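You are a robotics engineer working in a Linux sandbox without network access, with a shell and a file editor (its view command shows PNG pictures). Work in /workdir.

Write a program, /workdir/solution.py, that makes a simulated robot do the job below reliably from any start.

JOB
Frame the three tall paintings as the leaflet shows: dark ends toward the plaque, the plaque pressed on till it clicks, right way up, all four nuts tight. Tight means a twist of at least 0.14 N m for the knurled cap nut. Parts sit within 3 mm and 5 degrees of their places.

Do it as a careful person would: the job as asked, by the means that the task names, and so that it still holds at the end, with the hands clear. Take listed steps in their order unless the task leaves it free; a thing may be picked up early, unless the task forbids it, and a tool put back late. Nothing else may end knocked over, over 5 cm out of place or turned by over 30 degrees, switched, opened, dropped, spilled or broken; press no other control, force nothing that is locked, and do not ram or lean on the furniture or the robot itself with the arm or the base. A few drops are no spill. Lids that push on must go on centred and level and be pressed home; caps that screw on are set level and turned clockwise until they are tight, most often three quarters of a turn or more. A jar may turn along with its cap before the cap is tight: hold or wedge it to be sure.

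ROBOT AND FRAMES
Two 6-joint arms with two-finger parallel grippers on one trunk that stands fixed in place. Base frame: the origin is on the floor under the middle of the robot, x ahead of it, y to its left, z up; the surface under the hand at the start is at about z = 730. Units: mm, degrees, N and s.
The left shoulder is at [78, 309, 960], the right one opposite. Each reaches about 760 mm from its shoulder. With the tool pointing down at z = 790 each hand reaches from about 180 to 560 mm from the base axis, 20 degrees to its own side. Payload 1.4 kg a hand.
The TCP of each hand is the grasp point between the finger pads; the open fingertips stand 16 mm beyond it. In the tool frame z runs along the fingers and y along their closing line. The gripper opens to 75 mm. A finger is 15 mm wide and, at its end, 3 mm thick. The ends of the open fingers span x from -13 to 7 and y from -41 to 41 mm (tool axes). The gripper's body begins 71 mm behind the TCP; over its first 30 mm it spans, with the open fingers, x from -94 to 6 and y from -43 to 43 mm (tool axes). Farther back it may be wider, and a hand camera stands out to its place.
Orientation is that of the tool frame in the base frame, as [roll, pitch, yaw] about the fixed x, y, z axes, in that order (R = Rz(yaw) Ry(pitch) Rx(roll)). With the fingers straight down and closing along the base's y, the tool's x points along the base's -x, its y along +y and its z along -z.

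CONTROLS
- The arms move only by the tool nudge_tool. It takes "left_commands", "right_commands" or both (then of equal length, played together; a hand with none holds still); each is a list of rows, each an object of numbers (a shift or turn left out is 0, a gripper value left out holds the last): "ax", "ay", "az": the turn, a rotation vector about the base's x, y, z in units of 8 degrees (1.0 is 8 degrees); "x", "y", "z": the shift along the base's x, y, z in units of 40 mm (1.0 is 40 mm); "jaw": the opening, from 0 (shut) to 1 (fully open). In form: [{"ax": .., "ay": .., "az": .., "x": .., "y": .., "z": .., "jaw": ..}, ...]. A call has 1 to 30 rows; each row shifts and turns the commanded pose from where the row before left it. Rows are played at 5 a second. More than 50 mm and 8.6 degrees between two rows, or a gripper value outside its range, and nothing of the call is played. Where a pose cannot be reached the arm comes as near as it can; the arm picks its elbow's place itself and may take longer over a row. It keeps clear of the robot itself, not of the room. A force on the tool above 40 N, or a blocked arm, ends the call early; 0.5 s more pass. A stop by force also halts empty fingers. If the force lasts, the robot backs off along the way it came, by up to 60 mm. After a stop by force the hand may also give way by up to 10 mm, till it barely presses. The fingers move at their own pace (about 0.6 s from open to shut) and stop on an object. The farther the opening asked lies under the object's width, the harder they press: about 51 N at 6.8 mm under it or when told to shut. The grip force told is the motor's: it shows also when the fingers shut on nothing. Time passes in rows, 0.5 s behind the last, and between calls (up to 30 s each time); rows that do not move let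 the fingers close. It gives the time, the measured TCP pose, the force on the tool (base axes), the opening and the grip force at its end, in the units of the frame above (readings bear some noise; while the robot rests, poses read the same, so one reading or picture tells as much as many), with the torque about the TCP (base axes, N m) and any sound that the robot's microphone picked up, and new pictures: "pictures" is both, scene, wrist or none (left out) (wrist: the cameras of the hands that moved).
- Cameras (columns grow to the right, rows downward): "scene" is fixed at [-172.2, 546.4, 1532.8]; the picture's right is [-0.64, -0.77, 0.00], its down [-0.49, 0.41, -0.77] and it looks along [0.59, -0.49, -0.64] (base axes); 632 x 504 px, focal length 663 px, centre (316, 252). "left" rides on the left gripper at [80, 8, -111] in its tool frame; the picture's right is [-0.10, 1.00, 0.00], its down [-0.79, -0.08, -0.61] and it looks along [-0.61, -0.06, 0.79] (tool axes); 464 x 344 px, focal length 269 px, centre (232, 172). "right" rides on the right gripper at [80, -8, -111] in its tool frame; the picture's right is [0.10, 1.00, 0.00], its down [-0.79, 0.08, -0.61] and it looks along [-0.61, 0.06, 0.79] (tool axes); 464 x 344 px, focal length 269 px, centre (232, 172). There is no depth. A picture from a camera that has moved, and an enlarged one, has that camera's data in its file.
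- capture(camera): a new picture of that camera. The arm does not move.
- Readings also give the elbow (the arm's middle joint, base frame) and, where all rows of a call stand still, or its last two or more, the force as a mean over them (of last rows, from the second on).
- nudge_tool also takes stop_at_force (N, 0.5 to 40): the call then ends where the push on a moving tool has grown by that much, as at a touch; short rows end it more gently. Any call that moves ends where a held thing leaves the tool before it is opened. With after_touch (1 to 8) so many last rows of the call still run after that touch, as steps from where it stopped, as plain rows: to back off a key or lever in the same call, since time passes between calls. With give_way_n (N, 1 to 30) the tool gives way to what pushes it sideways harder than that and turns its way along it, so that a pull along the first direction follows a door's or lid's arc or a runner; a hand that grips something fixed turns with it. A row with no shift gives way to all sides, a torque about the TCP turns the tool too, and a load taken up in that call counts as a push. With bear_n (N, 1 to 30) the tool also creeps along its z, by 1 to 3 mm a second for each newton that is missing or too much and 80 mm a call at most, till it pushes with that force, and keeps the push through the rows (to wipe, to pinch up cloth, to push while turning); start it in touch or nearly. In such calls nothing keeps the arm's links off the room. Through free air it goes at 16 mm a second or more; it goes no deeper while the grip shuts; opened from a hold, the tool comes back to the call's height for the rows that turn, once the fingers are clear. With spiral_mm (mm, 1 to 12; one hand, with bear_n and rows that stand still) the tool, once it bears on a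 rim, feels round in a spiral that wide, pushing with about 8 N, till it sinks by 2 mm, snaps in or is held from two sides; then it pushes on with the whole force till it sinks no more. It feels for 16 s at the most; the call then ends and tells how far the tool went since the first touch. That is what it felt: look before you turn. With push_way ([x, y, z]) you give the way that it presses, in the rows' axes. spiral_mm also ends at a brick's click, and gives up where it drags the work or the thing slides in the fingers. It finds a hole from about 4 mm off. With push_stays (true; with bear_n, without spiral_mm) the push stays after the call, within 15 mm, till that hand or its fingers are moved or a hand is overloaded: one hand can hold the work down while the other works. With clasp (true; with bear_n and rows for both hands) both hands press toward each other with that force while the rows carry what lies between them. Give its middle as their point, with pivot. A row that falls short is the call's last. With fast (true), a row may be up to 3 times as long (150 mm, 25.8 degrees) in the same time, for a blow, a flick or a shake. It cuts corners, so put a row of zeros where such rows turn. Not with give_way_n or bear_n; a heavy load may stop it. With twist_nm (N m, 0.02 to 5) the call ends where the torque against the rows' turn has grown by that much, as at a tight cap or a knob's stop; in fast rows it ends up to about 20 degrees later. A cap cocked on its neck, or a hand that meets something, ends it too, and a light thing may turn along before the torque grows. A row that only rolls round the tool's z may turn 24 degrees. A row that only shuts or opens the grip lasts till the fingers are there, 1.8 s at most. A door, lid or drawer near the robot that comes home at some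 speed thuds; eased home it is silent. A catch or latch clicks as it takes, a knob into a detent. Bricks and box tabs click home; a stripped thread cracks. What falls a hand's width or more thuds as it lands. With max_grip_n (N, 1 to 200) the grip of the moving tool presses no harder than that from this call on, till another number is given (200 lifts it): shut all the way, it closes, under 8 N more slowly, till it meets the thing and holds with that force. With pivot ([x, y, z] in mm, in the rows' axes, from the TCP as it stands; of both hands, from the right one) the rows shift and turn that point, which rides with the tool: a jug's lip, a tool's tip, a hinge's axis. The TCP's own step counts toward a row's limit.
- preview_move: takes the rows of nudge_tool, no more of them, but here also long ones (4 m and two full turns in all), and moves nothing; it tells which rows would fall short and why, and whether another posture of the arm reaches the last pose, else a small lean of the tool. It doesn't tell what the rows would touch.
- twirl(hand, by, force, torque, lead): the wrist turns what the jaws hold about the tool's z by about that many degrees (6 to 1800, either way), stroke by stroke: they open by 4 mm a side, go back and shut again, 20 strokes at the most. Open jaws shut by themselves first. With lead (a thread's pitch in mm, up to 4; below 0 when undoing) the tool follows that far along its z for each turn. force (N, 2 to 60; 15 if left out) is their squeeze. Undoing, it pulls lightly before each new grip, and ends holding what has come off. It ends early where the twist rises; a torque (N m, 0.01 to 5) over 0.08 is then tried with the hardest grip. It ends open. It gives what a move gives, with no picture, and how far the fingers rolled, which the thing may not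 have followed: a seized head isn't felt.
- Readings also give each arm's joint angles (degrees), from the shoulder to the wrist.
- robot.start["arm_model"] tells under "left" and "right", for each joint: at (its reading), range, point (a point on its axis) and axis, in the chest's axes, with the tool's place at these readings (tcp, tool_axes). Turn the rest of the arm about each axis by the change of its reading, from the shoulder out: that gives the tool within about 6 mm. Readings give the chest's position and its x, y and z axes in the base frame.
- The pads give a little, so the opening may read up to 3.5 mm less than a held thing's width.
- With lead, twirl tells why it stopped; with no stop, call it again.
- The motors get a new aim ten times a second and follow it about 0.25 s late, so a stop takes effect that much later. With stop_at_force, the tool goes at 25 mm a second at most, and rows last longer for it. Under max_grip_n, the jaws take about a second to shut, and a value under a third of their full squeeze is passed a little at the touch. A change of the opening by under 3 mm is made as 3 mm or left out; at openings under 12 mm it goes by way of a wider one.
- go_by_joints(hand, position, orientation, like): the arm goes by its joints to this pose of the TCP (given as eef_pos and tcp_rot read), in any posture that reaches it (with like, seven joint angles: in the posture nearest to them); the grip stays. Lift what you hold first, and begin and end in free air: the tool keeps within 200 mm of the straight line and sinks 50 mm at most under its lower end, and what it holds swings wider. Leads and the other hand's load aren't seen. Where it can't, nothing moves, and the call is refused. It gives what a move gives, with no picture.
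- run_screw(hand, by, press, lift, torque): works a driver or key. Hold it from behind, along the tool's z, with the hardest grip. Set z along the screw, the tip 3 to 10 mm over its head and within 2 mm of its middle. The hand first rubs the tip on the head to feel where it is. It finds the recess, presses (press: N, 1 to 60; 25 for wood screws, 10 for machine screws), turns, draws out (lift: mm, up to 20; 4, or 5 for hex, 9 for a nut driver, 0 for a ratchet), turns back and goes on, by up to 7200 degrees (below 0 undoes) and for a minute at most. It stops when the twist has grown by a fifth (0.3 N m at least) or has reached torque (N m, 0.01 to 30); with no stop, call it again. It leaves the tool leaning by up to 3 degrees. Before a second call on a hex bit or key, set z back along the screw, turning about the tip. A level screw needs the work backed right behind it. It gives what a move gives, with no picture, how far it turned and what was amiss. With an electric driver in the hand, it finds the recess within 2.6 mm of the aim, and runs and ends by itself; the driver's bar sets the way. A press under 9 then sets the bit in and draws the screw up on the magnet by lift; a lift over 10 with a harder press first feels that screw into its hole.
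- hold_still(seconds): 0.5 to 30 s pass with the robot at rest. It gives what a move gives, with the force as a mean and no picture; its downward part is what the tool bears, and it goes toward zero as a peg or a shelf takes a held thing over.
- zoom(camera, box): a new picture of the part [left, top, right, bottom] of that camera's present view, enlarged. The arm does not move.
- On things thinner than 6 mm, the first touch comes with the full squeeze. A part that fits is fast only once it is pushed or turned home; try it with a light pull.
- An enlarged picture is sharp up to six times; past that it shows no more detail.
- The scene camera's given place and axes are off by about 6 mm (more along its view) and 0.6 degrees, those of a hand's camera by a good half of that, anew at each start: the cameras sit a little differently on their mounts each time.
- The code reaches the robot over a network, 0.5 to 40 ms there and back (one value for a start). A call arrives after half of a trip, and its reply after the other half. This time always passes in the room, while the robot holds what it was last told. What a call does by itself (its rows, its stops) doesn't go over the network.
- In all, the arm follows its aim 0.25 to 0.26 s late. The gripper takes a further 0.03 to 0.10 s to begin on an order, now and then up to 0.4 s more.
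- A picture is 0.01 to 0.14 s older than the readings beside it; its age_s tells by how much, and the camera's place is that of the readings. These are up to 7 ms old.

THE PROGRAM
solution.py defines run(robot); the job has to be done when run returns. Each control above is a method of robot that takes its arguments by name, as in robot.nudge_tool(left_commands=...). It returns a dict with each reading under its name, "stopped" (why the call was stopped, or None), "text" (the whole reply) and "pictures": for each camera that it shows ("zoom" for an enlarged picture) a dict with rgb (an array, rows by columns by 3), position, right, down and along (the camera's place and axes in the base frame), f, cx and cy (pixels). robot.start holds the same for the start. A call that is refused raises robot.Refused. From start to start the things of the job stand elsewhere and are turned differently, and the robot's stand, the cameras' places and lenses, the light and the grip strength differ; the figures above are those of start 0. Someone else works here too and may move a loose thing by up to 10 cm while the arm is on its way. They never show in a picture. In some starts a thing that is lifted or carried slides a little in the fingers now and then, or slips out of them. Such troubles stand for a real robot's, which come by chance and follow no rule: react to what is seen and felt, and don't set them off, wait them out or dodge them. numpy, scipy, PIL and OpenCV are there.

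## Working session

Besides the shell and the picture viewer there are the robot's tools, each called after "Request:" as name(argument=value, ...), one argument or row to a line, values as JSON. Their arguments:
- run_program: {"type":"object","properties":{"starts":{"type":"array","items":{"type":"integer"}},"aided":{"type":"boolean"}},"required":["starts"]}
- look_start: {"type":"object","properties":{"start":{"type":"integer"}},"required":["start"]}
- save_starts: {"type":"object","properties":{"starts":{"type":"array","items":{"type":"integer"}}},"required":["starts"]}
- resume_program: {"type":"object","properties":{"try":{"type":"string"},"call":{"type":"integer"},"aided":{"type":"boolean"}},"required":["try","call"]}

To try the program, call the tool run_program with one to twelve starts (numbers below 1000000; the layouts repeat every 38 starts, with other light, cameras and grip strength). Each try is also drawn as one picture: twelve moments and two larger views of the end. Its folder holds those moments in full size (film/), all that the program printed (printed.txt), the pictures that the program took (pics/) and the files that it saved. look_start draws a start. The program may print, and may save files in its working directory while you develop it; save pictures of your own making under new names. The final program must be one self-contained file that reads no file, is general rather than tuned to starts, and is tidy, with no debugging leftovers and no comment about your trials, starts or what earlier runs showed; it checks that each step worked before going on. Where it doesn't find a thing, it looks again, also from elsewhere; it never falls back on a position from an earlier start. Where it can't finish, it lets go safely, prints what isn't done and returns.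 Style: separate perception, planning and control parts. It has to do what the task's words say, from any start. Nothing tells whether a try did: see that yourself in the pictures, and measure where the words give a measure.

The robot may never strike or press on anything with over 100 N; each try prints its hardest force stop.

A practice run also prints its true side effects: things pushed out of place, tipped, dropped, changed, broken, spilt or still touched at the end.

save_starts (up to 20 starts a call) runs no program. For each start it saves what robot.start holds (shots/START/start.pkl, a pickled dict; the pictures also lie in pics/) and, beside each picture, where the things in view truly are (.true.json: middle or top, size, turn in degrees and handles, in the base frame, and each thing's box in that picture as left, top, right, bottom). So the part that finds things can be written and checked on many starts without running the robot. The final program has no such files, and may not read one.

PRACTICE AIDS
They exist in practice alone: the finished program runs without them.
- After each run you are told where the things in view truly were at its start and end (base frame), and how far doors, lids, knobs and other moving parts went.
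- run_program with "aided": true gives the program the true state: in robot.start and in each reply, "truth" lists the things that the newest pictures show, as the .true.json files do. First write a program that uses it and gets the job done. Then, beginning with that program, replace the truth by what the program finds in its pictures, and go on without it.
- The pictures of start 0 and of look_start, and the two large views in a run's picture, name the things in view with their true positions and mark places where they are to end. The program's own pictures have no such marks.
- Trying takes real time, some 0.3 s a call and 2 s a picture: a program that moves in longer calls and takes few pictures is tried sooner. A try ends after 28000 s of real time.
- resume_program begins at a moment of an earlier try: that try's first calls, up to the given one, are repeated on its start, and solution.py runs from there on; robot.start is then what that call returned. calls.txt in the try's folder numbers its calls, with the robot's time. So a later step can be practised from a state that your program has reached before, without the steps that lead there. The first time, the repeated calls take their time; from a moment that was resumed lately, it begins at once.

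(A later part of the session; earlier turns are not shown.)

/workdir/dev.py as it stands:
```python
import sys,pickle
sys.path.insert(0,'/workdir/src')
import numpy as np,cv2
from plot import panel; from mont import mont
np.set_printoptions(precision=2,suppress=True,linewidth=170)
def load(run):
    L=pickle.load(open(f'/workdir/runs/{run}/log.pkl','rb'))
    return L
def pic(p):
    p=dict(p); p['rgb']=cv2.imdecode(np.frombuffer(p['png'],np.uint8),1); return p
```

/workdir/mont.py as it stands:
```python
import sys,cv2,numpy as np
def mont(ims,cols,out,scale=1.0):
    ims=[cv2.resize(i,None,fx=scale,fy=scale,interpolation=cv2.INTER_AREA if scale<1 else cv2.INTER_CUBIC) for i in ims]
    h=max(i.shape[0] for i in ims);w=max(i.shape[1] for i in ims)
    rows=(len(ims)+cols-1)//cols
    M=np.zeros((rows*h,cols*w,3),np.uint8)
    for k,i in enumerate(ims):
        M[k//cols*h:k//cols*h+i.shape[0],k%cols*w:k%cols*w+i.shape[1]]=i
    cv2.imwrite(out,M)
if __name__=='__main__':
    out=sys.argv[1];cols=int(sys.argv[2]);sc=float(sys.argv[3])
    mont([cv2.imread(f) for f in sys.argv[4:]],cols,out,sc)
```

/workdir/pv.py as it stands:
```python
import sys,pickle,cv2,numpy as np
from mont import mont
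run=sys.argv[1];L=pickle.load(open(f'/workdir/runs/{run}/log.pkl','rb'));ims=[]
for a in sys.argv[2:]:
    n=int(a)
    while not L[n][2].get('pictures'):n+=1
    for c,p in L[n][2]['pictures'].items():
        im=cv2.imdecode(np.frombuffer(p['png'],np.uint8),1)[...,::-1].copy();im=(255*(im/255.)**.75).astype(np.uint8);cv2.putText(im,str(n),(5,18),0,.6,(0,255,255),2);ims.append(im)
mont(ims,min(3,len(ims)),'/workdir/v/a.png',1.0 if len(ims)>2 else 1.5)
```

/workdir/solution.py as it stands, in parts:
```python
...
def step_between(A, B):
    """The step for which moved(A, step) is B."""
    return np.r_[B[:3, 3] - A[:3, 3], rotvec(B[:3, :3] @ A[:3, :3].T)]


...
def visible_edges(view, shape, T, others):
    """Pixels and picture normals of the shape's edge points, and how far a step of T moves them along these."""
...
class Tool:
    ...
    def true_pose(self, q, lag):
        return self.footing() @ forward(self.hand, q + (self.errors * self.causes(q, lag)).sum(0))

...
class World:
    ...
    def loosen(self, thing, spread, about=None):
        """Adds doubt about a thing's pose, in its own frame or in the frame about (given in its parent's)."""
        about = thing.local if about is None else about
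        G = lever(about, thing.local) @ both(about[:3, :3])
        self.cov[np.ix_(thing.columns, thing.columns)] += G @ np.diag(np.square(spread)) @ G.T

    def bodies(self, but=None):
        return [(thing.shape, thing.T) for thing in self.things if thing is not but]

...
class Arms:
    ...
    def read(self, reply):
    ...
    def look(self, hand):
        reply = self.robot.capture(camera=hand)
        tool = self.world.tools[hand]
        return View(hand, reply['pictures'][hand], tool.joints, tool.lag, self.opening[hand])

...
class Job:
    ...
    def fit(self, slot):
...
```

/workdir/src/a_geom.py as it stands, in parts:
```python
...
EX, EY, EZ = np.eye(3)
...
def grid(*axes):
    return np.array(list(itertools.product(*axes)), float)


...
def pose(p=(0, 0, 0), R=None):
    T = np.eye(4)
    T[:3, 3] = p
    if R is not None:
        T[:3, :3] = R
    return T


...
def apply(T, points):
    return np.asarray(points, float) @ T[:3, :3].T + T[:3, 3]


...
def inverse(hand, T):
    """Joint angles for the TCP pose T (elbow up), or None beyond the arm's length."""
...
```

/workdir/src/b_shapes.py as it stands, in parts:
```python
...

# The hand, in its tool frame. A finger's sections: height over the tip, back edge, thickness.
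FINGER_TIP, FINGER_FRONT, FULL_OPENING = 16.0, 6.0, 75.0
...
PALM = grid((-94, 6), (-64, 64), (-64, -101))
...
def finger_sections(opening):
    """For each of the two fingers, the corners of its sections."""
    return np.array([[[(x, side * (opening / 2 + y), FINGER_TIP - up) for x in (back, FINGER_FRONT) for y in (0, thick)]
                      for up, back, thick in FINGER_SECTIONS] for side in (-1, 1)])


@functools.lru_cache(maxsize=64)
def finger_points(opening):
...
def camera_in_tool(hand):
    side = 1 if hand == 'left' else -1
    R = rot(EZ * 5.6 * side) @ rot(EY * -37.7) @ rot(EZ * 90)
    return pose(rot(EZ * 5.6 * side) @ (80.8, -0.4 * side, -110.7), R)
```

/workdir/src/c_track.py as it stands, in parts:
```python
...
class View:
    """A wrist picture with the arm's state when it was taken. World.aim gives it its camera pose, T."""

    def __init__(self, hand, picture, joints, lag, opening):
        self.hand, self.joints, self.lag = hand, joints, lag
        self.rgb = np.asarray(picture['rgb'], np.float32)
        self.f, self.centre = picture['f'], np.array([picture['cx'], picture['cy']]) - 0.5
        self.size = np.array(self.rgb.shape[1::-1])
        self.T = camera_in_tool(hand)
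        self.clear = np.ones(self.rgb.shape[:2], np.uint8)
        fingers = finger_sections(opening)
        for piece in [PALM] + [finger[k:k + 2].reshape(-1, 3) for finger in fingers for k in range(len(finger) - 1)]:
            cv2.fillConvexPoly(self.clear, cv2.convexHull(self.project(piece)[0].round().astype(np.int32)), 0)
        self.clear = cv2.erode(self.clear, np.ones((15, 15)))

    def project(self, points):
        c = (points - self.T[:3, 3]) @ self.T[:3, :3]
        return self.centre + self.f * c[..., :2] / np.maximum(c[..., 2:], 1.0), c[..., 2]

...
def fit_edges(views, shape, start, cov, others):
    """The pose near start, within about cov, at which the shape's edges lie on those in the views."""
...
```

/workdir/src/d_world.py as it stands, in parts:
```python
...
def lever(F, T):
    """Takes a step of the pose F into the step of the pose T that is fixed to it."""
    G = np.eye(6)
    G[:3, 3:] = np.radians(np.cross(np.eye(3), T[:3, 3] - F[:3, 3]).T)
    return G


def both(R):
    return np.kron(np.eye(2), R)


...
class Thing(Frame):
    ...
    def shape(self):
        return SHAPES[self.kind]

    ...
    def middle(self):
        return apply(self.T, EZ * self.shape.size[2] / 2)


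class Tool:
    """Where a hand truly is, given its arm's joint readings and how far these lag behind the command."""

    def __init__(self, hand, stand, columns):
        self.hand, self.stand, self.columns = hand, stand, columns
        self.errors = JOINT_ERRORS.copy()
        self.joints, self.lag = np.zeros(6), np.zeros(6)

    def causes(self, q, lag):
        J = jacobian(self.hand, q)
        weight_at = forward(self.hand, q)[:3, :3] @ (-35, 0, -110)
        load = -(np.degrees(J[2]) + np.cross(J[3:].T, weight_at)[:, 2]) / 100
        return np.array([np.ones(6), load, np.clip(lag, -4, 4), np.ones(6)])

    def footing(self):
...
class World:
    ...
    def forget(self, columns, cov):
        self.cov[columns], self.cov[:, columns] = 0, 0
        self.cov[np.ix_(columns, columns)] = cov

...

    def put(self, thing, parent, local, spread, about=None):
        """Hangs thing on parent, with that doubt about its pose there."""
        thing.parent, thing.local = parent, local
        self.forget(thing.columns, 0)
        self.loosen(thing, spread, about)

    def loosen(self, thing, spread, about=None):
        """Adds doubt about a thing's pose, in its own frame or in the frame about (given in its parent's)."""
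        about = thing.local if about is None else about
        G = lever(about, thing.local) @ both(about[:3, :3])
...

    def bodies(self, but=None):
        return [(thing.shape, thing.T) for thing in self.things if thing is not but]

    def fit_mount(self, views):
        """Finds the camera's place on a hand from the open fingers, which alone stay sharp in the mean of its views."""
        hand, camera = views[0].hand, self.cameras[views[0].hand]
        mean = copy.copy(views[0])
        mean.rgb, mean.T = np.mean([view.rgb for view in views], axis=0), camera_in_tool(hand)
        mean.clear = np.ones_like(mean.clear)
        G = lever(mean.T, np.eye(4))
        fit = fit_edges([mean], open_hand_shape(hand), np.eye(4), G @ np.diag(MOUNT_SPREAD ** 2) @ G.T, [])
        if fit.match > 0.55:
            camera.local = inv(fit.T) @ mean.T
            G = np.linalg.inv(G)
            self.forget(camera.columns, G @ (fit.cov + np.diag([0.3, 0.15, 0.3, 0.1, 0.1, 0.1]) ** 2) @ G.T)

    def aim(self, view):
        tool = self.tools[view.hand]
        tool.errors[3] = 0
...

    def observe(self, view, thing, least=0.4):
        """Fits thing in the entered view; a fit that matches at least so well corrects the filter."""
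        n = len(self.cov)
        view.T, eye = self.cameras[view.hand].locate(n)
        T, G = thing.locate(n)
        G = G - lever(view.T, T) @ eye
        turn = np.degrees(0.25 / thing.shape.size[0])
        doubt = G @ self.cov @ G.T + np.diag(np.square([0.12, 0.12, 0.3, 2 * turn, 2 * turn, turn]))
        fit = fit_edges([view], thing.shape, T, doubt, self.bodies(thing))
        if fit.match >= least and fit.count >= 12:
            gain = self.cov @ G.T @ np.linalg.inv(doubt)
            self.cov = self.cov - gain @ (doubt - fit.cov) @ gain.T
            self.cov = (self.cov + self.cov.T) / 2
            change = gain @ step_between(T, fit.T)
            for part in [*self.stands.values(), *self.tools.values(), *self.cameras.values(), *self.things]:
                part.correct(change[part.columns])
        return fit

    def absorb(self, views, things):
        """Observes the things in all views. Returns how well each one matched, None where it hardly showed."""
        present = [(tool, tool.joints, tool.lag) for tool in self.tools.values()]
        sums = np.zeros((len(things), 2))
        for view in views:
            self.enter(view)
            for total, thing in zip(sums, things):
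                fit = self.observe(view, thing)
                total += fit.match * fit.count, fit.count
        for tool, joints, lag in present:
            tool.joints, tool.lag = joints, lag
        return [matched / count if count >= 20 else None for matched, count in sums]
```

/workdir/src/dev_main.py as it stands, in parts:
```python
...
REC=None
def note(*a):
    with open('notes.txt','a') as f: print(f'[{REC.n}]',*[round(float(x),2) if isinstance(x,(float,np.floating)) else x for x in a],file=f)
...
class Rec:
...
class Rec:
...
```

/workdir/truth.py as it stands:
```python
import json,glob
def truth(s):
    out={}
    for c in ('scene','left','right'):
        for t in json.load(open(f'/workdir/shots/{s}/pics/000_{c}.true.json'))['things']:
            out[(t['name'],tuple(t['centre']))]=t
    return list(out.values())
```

View /workdir/v/a.png

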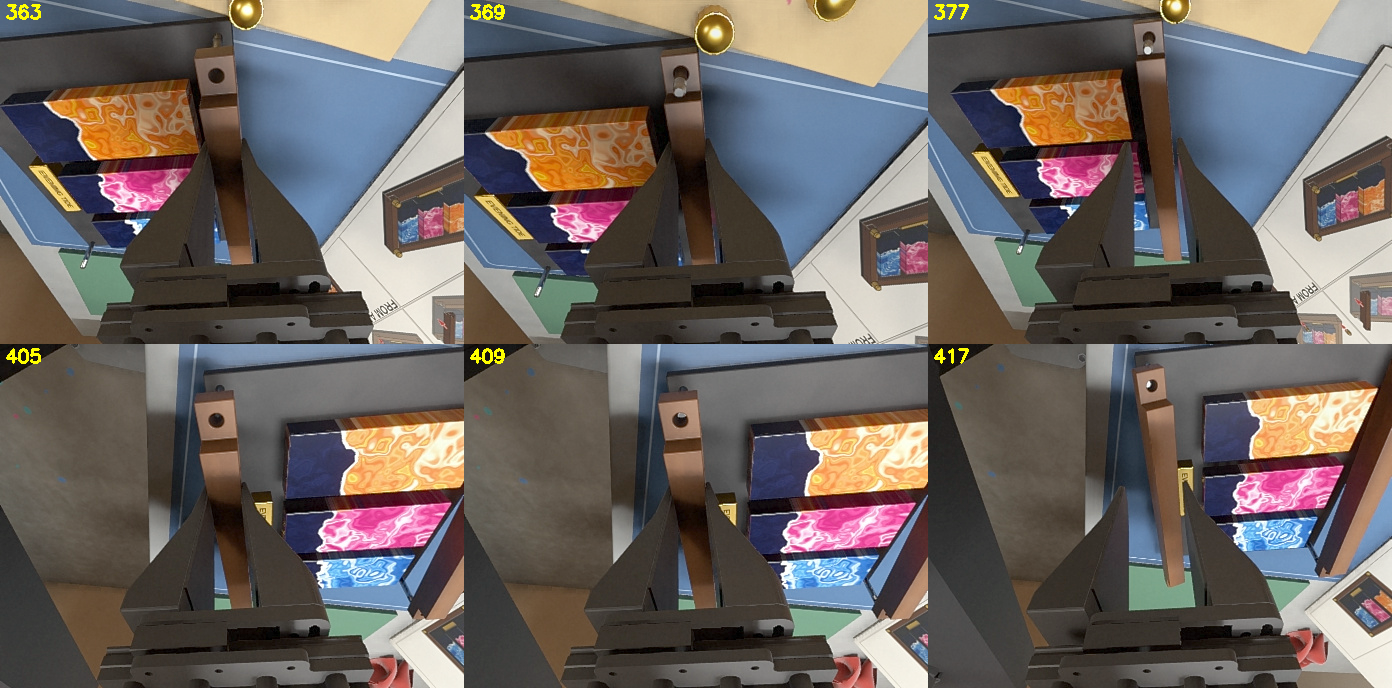

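```bash
cd /workdir
cat >> src/dev_main.py <<'E'
OVER={}
_absorb=World.absorb
def absorb(self,views,things):
    r=_absorb(self,views,things)
    if len(views)==1 and REC:
        v=views[0]; OVER[REC.n]=[visible_edges(v,t.shape,t.T,self.bodies(t))[0] for t in things] if self.aim2(v) else None
    return r
def aim2(self,v):
    v.T=self.tools[v.hand].true_pose(v.joints,v.lag)@self.cameras[v.hand].local; return True
World.absorb=absorb; World.aim2=aim2
_save=Rec.save
def save(self): _save(self); pickle.dump(OVER,open('over.pkl','wb'))
Rec.save=save
E
cat > an33.py <<'E'
from devp import *
import types,sys
np.set_printoptions(precision=2,suppress=True,linewidth=200)
src=''.join(open(f'runs/018_start12/solution.py').read())
G={};exec(src,G)
L=pickle.load(open('runs/018_start12/log.pkl','rb'))
class Stop(Exception):pass
class Fake:
    Refused=RuntimeError
    def __init__(s,n,end):s.n=n;s.end=end;s.start=L[n][2]
    def __getattr__(s,name):
        def f(**kw):
            s.n+=1
            if s.n>s.end:raise Stop
            assert L[s.n][0]==name,(s.n,name,L[s.n][0])
            r=dict(L[s.n][2]);r['pictures']={c:{**p,'rgb':cv2.imdecode(np.frombuffer(p['png'],np.uint8),1)} for c,p in r['pictures'].items()};return r
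        return f
G['REC']=Fake(377,403);G['note']=lambda *a:None
job=G['restore']('runs/018_start12/ck_377.pkl');W=job.world
views=[];look=job.arms.look
job.arms.look=lambda h:(views.append(look(h)),views[-1])[1]
try:job.fit(G['SLOTS'][8])
except (Stop,AssertionError) as e:print('stop',e,G['REC'].n)
v=views[-1];b=W.board
ims=[]
for sp in (0,1):
    if sp:W.loosen(b,(2,2,0,0,0,.7))
    T0=b.T;print(W.absorb([v],[b]),step_between(T0,b.T));v.T=W.cameras[v.hand].T
    im=cv2.resize((255*(v.rgb[...,::-1]/255)**.6).astype(np.uint8),None,fx=2.5,fy=2.5,interpolation=cv2.INTER_CUBIC)
    for t in W.things:
        if t is b or t.parent is W.tools[v.hand]:
            for u in G['visible_edges'](v,t.shape,t.T,W.bodies(t))[0]:cv2.circle(im,tuple(((u+.5)*2.5-.5).round().astype(int)),1,(0,255,0) if t is b else (0,255,255),-1)
    ims.append(im[:,300:1160])
mont(ims,2,'v/a.png')
E
python3 an33.py
```

```text
stop  404
[np.float64(0.7803411933815595)] [-0.01 -0.05  0.    0.    0.   -0.03]
[np.float64(0.7769437660989358)] [-0.08 -0.31  0.    0.    0.   -0.09]
```

View /workdir/v/a.png

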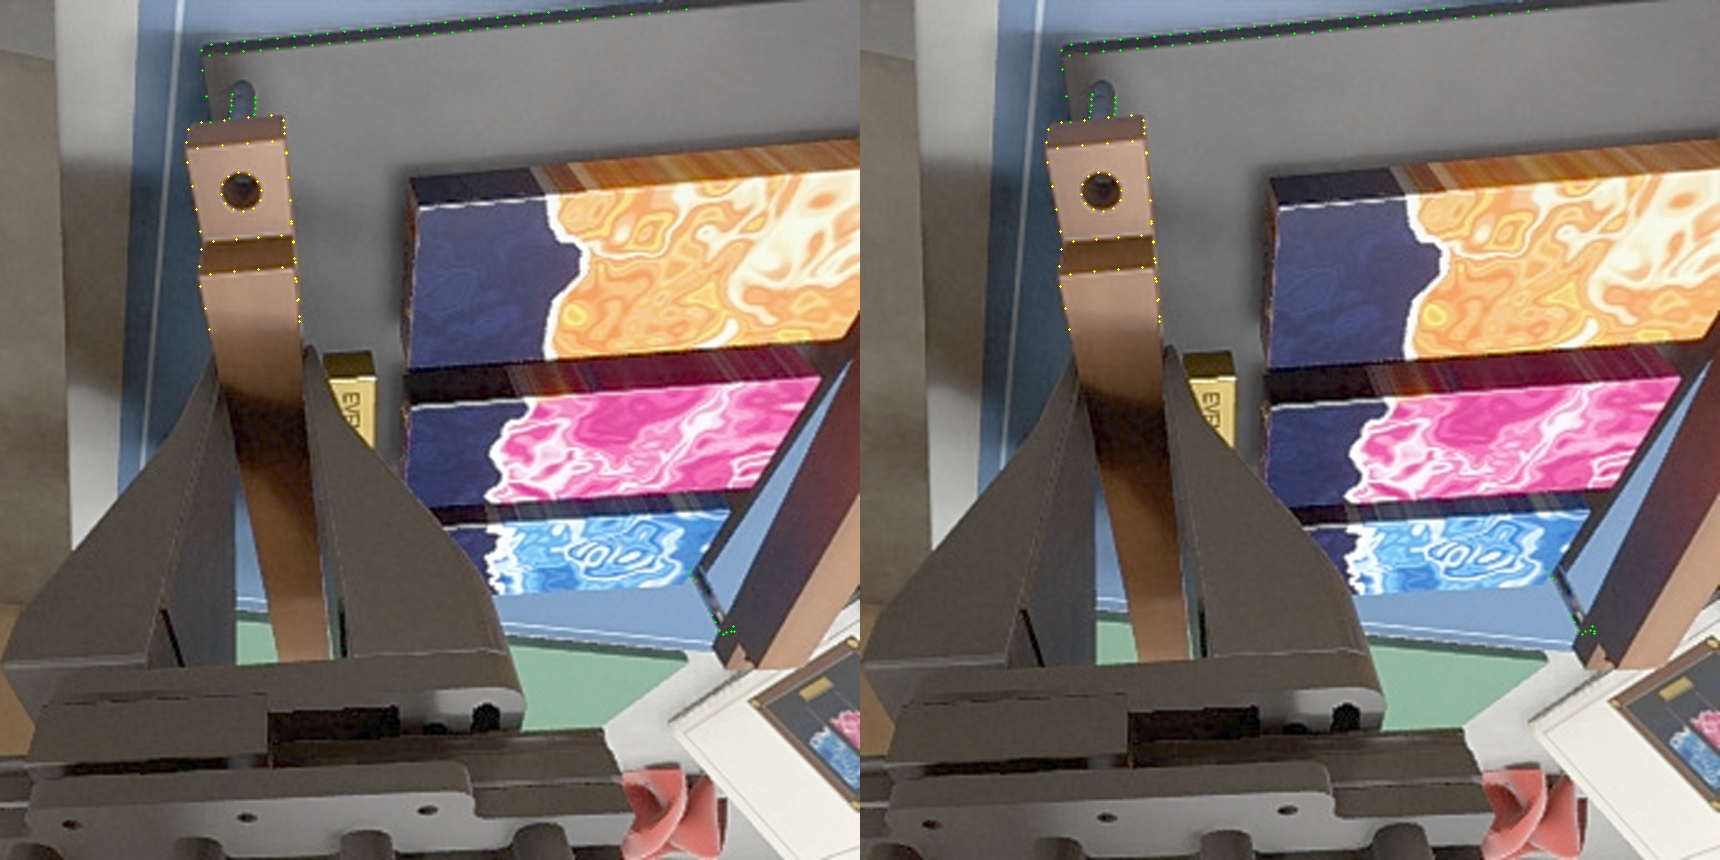

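```bash
cd /workdir; python3 - <<'E'
s=open('src/c_track.py').read()
a=s.index("    def __init__(self, hand, picture");b=s.index("    def project(self")
s=s[:a]+'''    def __init__(self, hand, picture, joints, lag, opening, mount):
        self.hand, self.joints, self.lag, self.opening = hand, joints, lag, opening
        self.rgb = np.asarray(picture['rgb'], np.float32)
        self.f, self.centre = picture['f'], np.array([picture['cx'], picture['cy']]) - 0.5
        self.size = np.array(self.rgb.shape[1::-1])
        self.mask_hand(mount)

    def mask_hand(self, mount):
        """Marks what the hand hides, given the camera's pose on it."""
        self.T, self.clear = mount, np.ones(self.rgb.shape[:2], np.uint8)
        fingers = finger_sections(self.opening)
        for piece in [PALM] + [finger[k:k + 2].reshape(-1, 3) for finger in fingers for k in range(len(finger) - 1)]:
            cv2.fillConvexPoly(self.clear, cv2.convexHull(self.project(piece)[0].round().astype(np.int32)), 0)
        self.clear = cv2.erode(self.clear, np.ones((int(self.f / 60) | 1,) * 2))

'''+s[b:]
open('src/c_track.py','w').write(s)
E
cat > an34.py <<'E'
from devp import *
L=pickle.load(open('runs/018_start12/log.pkl','rb'))
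class U(pickle.Unpickler):
    def find_class(s,m,n):
        if m=='devmod': return globals().get(n) or type(n,(),{})
        return super().find_class(m,n)
W=U(open('runs/018_start12/ck_377.pkl','rb')).load().world
ims=[]
for n in (403,300,279,381):
    (h,p),=L[n][2]['pictures'].items();p['rgb']=cv2.imdecode(np.frombuffer(p['png'],np.uint8),1)
    v=View(h,p,0,0,L[n-1][2][h+'_opening'],W.cameras[h].local)
    im=(255*(v.rgb[...,::-1]/255)**.5).astype(np.uint8).copy()
    im=cv2.resize(im,None,fx=2,fy=2,interpolation=cv2.INTER_CUBIC)
    cv2.drawContours(im,cv2.findContours(cv2.resize(v.clear,None,fx=2,fy=2,interpolation=0),cv2.RETR_LIST,cv2.CHAIN_APPROX_NONE)[0],-1,(0,255,0),1)
    ims.append(im[240:,60:860])
mont(ims,2,'v/a.png')
E
python3 an34.py; cat devp.py
```

```text
import os
os.environ['OPENBLAS_NUM_THREADS']='1';os.environ['OMP_NUM_THREADS']='1'
from dev import *
from truth import truth
import time
for f in ('a_geom','b_shapes','c_track','d_world','e_find','f_plan'):
    if os.path.exists(f'/workdir/src/{f}.py'): exec(compile(open(f'/workdir/src/{f}.py').read(),f'/workdir/src/{f}.py','exec'))
KIND={'frame back board':'board','mounting cleat':'cleat','tall orange painting':'orange painting','tall pink painting':'pink painting','tall blue painting':'blue painting','title plaque':'plaque','long frame rail':'long rail','short frame rail':'short rail','knurled cap nut':'nut'}
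SET=[0,1,2,9,14,17,19,27,29,32,34,35]
def survey(s):
    L=load(f'011_start{s}');N=pickle.load(open(f'/workdir/runs/011_start{s}/notes.pkl','rb'))
    return [View(h,pic(L[n][2]['pictures'][h]),inverse(h,m),inverse(h,c)-inverse(h,m),75) for n,t,h,c,m in N if t=='survey']
def true_things(s):
    out=[]
    for t in truth(s%38):
        if t['name'] in KIND:
            k=KIND[t['name']];c=np.array(t['centre']);h=22 if k=='board' else SHAPES[k].size[2]/2
            out.append((k,flat_pose(c[0],c[1],c[2]-h,t['yaw']+(90 if k=='cleat' or 'painting' in k else 0)),t.get('tilt',0)))
    return out
def show(view,bodies,scale=1.5,mask=True):
    im=cv2.resize((255*(view.rgb[...,::-1]/255)**.75).astype(np.uint8),None,fx=scale,fy=scale,interpolation=cv2.INTER_CUBIC)
    for i,(S,T) in enumerate(bodies):
        uv,n,J=visible_edges(view,S,T,bodies[:i]+bodies[i+1:])
        if not len(uv):continue
        o,st=edge_candidates(view,uv,n,3);m=(st*np.exp(-.5*o**2)).max(1)
        for u,k in zip(uv,m): cv2.circle(im,tuple(((u+0.5)*scale*16-8).astype(int)),14,(0,255,0) if k>0.3 else (0,0,255),-1,cv2.LINE_AA,4)
    if mask: cv2.drawContours(im,[(c*scale).astype(int) for c in cv2.findContours(1-view.clear,0,1)[0]],-1,(255,255,0),1)
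    return im
```

View /workdir/v/a.png

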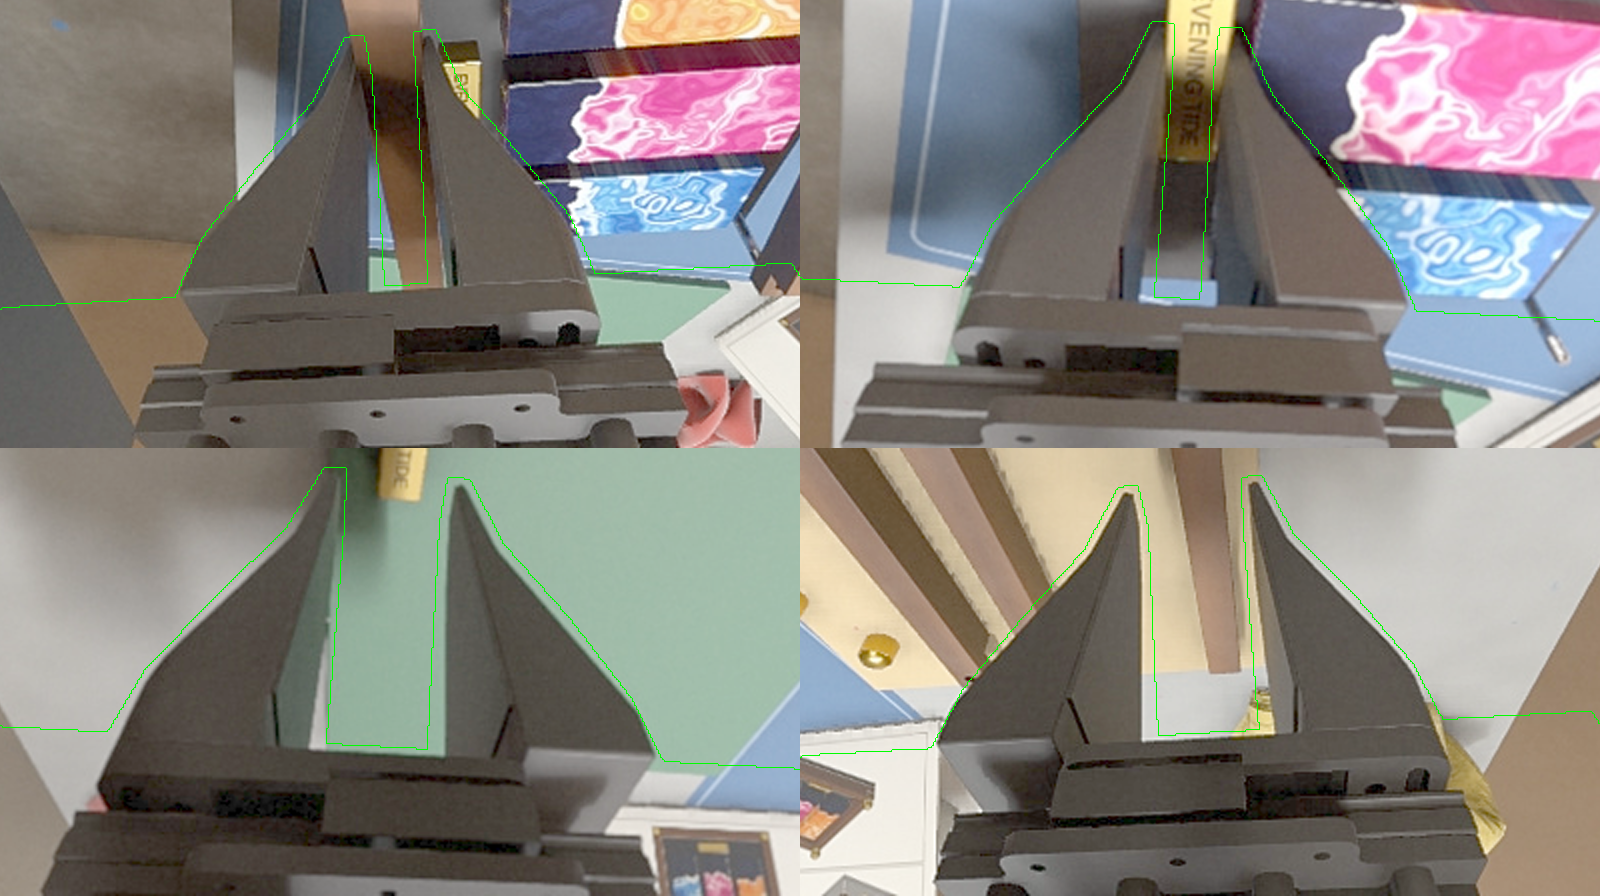

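```bash
cd /workdir; python3 - <<'E'
s=open('src/b_shapes.py').read()
a=s.index("# The hand, in its tool frame.");b=s.index("@functools.lru_cache")
s=s[:a]+'''# The hand, in its tool frame. A finger's sections: height over the tip, back edge, outer and inner face.
FINGER_TIP, FINGER_FRONT, FULL_OPENING = 16.0, 6.0, 75.0
FINGER_SECTIONS = np.array([(0, -8.5, 3.2, 0.5), (28, -36.5, 8.2, 1.2), (50, -58.5, 17.5, 2.2), (68, -94.0, 24.0, 2.2),
                            (88, -94.0, 26.0, 2.2)])
PAD = pose((-2, 0, 10))
PALM = grid((-94, 6), (-45, 45), (-64, -101))
HAND_BULK = np.r_[grid(np.linspace(-94, 6, 9), np.linspace(-43, 43, 8), [-71]),
                  grid(np.linspace(-94, 6, 9), (-50, 50), (-101, -150)),
                  grid((66, 78, 90, 102), (-20, -7, 7, 20), (-100, -134))]


def finger_sections(opening):
    """For each of the two fingers, the corners of its sections."""
    return np.array([[[(x, side * (opening / 2 + y), FINGER_TIP - up) for x in (back, FINGER_FRONT) for y in faces]
                      for up, back, *faces in FINGER_SECTIONS] for side in (-1, 1)])


'''+s[b:]
open('src/b_shapes.py','w').write(s)

s=open('src/c_track.py').read()
s=s.replace("np.ones((int(self.f / 60) | 1,) * 2)","np.ones((int(self.f / 70) | 1,) * 2)")
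open('src/c_track.py','w').write(s)

s=open('src/d_world.py').read()
s=s.replace('''        return apply(self.T, EZ * self.shape.size[2] / 2)
''','''        return apply(self.T, EZ * self.shape.size[2] / 2)

    def doubt(self, spread, about=None):
        """The covariance of a step of this spread in the thing's own frame, or in the frame about (in its parent's)."""
        about = self.local if about is None else about
        G = lever(about, self.local) @ both(about[:3, :3])
        return G @ np.diag(np.square(spread)) @ G.T

    def slack(self):
        """The covariance of a move that it may have made unseen: in the fingers, on the board or over the table."""
        spin = self.kind != 'nut'
        if isinstance(self.parent, Tool):
            return self.doubt((2.5, 0.3, 2.5, 0.5, 5, 0.5 * spin), PAD)
        if self.parent:
            return self.doubt((1.5, 1.5, 4, 2, 2, spin))
        return self.doubt((4, 4, 0, 0, 0, 3 * spin), pose(self.middle))
''')
a=s.index("    def put(self, thing");b=s.index("    def bodies(self")
s=s[:a]+'''    def put(self, thing, parent, local, spread, about=None):
        """Hangs thing on parent, with that doubt about its pose there."""
        thing.parent, thing.local = parent, local
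        self.forget(thing.columns, thing.doubt(spread, about))

    def loosen(self, thing, cov):
        self.cov[np.ix_(thing.columns, thing.columns)] += cov

'''+s[b:]
s=s.replace('''            self.forget(camera.columns, G @ (fit.cov + np.diag([0.3, 0.15, 0.3, 0.1, 0.1, 0.1]) ** 2) @ G.T)
''','''            self.forget(camera.columns, G @ (fit.cov + np.diag([0.3, 0.15, 0.3, 0.1, 0.1, 0.1]) ** 2) @ G.T)
            for view in views:
                view.mask_hand(camera.local)
''')
s=s.replace("def observe(self, view, thing, least=0.4):","def observe(self, view, thing, least=0.45, restless=False):")
s=s.replace('''        fit = fit_edges([view], thing.shape, T, doubt, self.bodies(thing))
''','''        fit = fit_edges([view], thing.shape, T, doubt, self.bodies(thing))
        if restless and fit.match < 0.8 and fit.count >= 20:
            wider = doubt + G[:, thing.columns] @ thing.slack() @ G[:, thing.columns].T
            other = fit_edges([view], thing.shape, T, wider, self.bodies(thing))
            if other.match > max(fit.match + 0.05 + 5 / fit.count, least) and other.count > 0.7 * fit.count:
                note('   jumped', thing.kind, fit.match, other.match, step_between(T, other.T))
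                self.loosen(thing, thing.slack())
                fit, doubt = other, wider
''')
s=s.replace('''"""Fits thing in the entered view; a fit that matches at least so well corrects the filter."""''','''"""Fits thing, which may have moved if restless, in the entered view. A good match corrects the filter."""''')
s=s.replace("def absorb(self, views, things):","def absorb(self, views, things, restless=False):").replace("fit = self.observe(view, thing)\n","fit = self.observe(view, thing, restless=restless)\n")
open('src/d_world.py','w').write(s)
s=open('src/dev_main.py').read()
s=s.replace("def absorb(self,views,things):\n    r=_absorb(self,views,things)","def absorb(self,views,things,restless=False):\n    r=_absorb(self,views,things,restless)")
open('src/dev_main.py','w').write(s)
s=open('devp.py').read()
s=s.replace("inverse(h,c)-inverse(h,m),75)","inverse(h,c)-inverse(h,m),75,camera_in_tool(h))").replace("import time\n","import time\nnote=lambda *a:None\n")
open('devp.py','w').write(s)
E
cat an21.py; cat an26.py; nproc
```

```text
from devp import *
import sys
ALL=['cleat']*3+['orange painting','pink painting','blue painting','plaque']+['long rail','short rail']*2+['nut']*4
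for s in [int(a) for a in sys.argv[1:]] or SET:
    V=survey(s);W=World();TT=true_things(s);t0=time.time()
    for h in BASES:W.fit_mount([v for v in V if v.hand==h])
    ok=calibrate_on_board(W,V);t1=time.time()
    if not ok:print(s,'NO BOARD');continue
    find_parts(W,V,ALL);find_fixtures(W,V);t2=time.time()
    print(s,len(W.things),'t',round(t1-t0),round(t2-t1),end=' ');E=[]
    c=lambda k,T:apply(T,[0,0,SHAPES[k].size[2]/2]);pairs=[]
    for k,T,tilt in TT:
        m=[t for t in W.things if t.kind==k and np.linalg.norm(t.middle-c(k,T))<25]
        if not m:print('MISSING',k,c(k,T).round(),tilt,end='; ');continue
        pairs.append((k,T,tilt,min(m,key=lambda t:np.linalg.norm(t.middle-c(k,T)))))
    A=np.array([p[3].middle for p in pairs]);B=np.array([c(*p[:2]) for p in pairs]);M=cv2.estimateAffinePartial2D(A[:,:2].copy(),B[:,:2].copy(),method=cv2.LMEDS)[0]
    A[:,:2]=A[:,:2]@M[:,:2].T+M[:,2];g=np.degrees(np.arctan2(M[1,0],M[0,0]))
    for (k,T,tilt,m),e in zip(pairs,A-B):
        dy=wrap(yaw_of(m.T)+g-yaw_of(T),360 if k=='board' or 'paint' in k else 180)*(k!='nut');dt=tilt_of(m.T)-tilt
        if k=='board':e[2]=0
        if abs(dy)>2 or abs(dt)>(5 if k!='nut' else 12) or np.abs(e).max()>4:print('BAD',k,c(k,T).round(),e.round(),round(dy),round(tilt_of(m.T)),tilt,end='; ')
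    print('std',np.std(A-B,0).round(1),[sorted(sh.size[:2].round().astype(int).tolist()) for sh,T in list(W.fixtures.values())[:3]])
    pickle.dump(W,open(f'/tmp/F{s}.pkl','wb'))
# offline planner check on the surveyed worlds
from devp import *
import sys
def lean_of(g):return round(np.degrees(np.arcsin(g.local[2,0])))
for s in [int(a) for a in sys.argv[1:]] or SET:
    W=pickle.load(open(f'/tmp/F{s}.pkl','rb'));W.fixtures={k:(block_shape(sh.size,1000),T) for k,(sh,T) in W.fixtures.items()};t0=time.time()
    G=working_pose(W);leg=plan_slide(W,G);print(s,'board',W.board.T[:2,3].round(),round(yaw_of(W.board.T)),'->',G[:2,3].round(),round(yaw_of(G)),leg and (leg.grasp.hand[0],lean_of(leg.grasp),round(leg.cost,1)),end=' | ')
    W.board.local=G
    for slot in SLOTS:
        c=[t for t in W.loose_parts() if t.kind==slot.kind]
        if not c:print('none',end=' ');continue
        t=c[0];print(slot.kind[:2],end=':')
        for k in range(4):
            leg,final=plan_leg(W,t,slot)
            if leg is None:print('FAIL',t.middle.round(),end=' ');break
            print(f'{leg.grasp.hand[0]}{lean_of(leg.grasp)}({leg.cost:.1f})',end=' ' if final else '>')
            if final:break
            t.local=leg.goal if tilt_of(leg.goal)<1 else flat_pose(*leg.goal[:2,3],lowest(t.kind,leg.goal),yaw_of(leg.goal))
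        t.parent,t.local=W.board,slot.local
    print('t',round(time.time()-t0))
2
```

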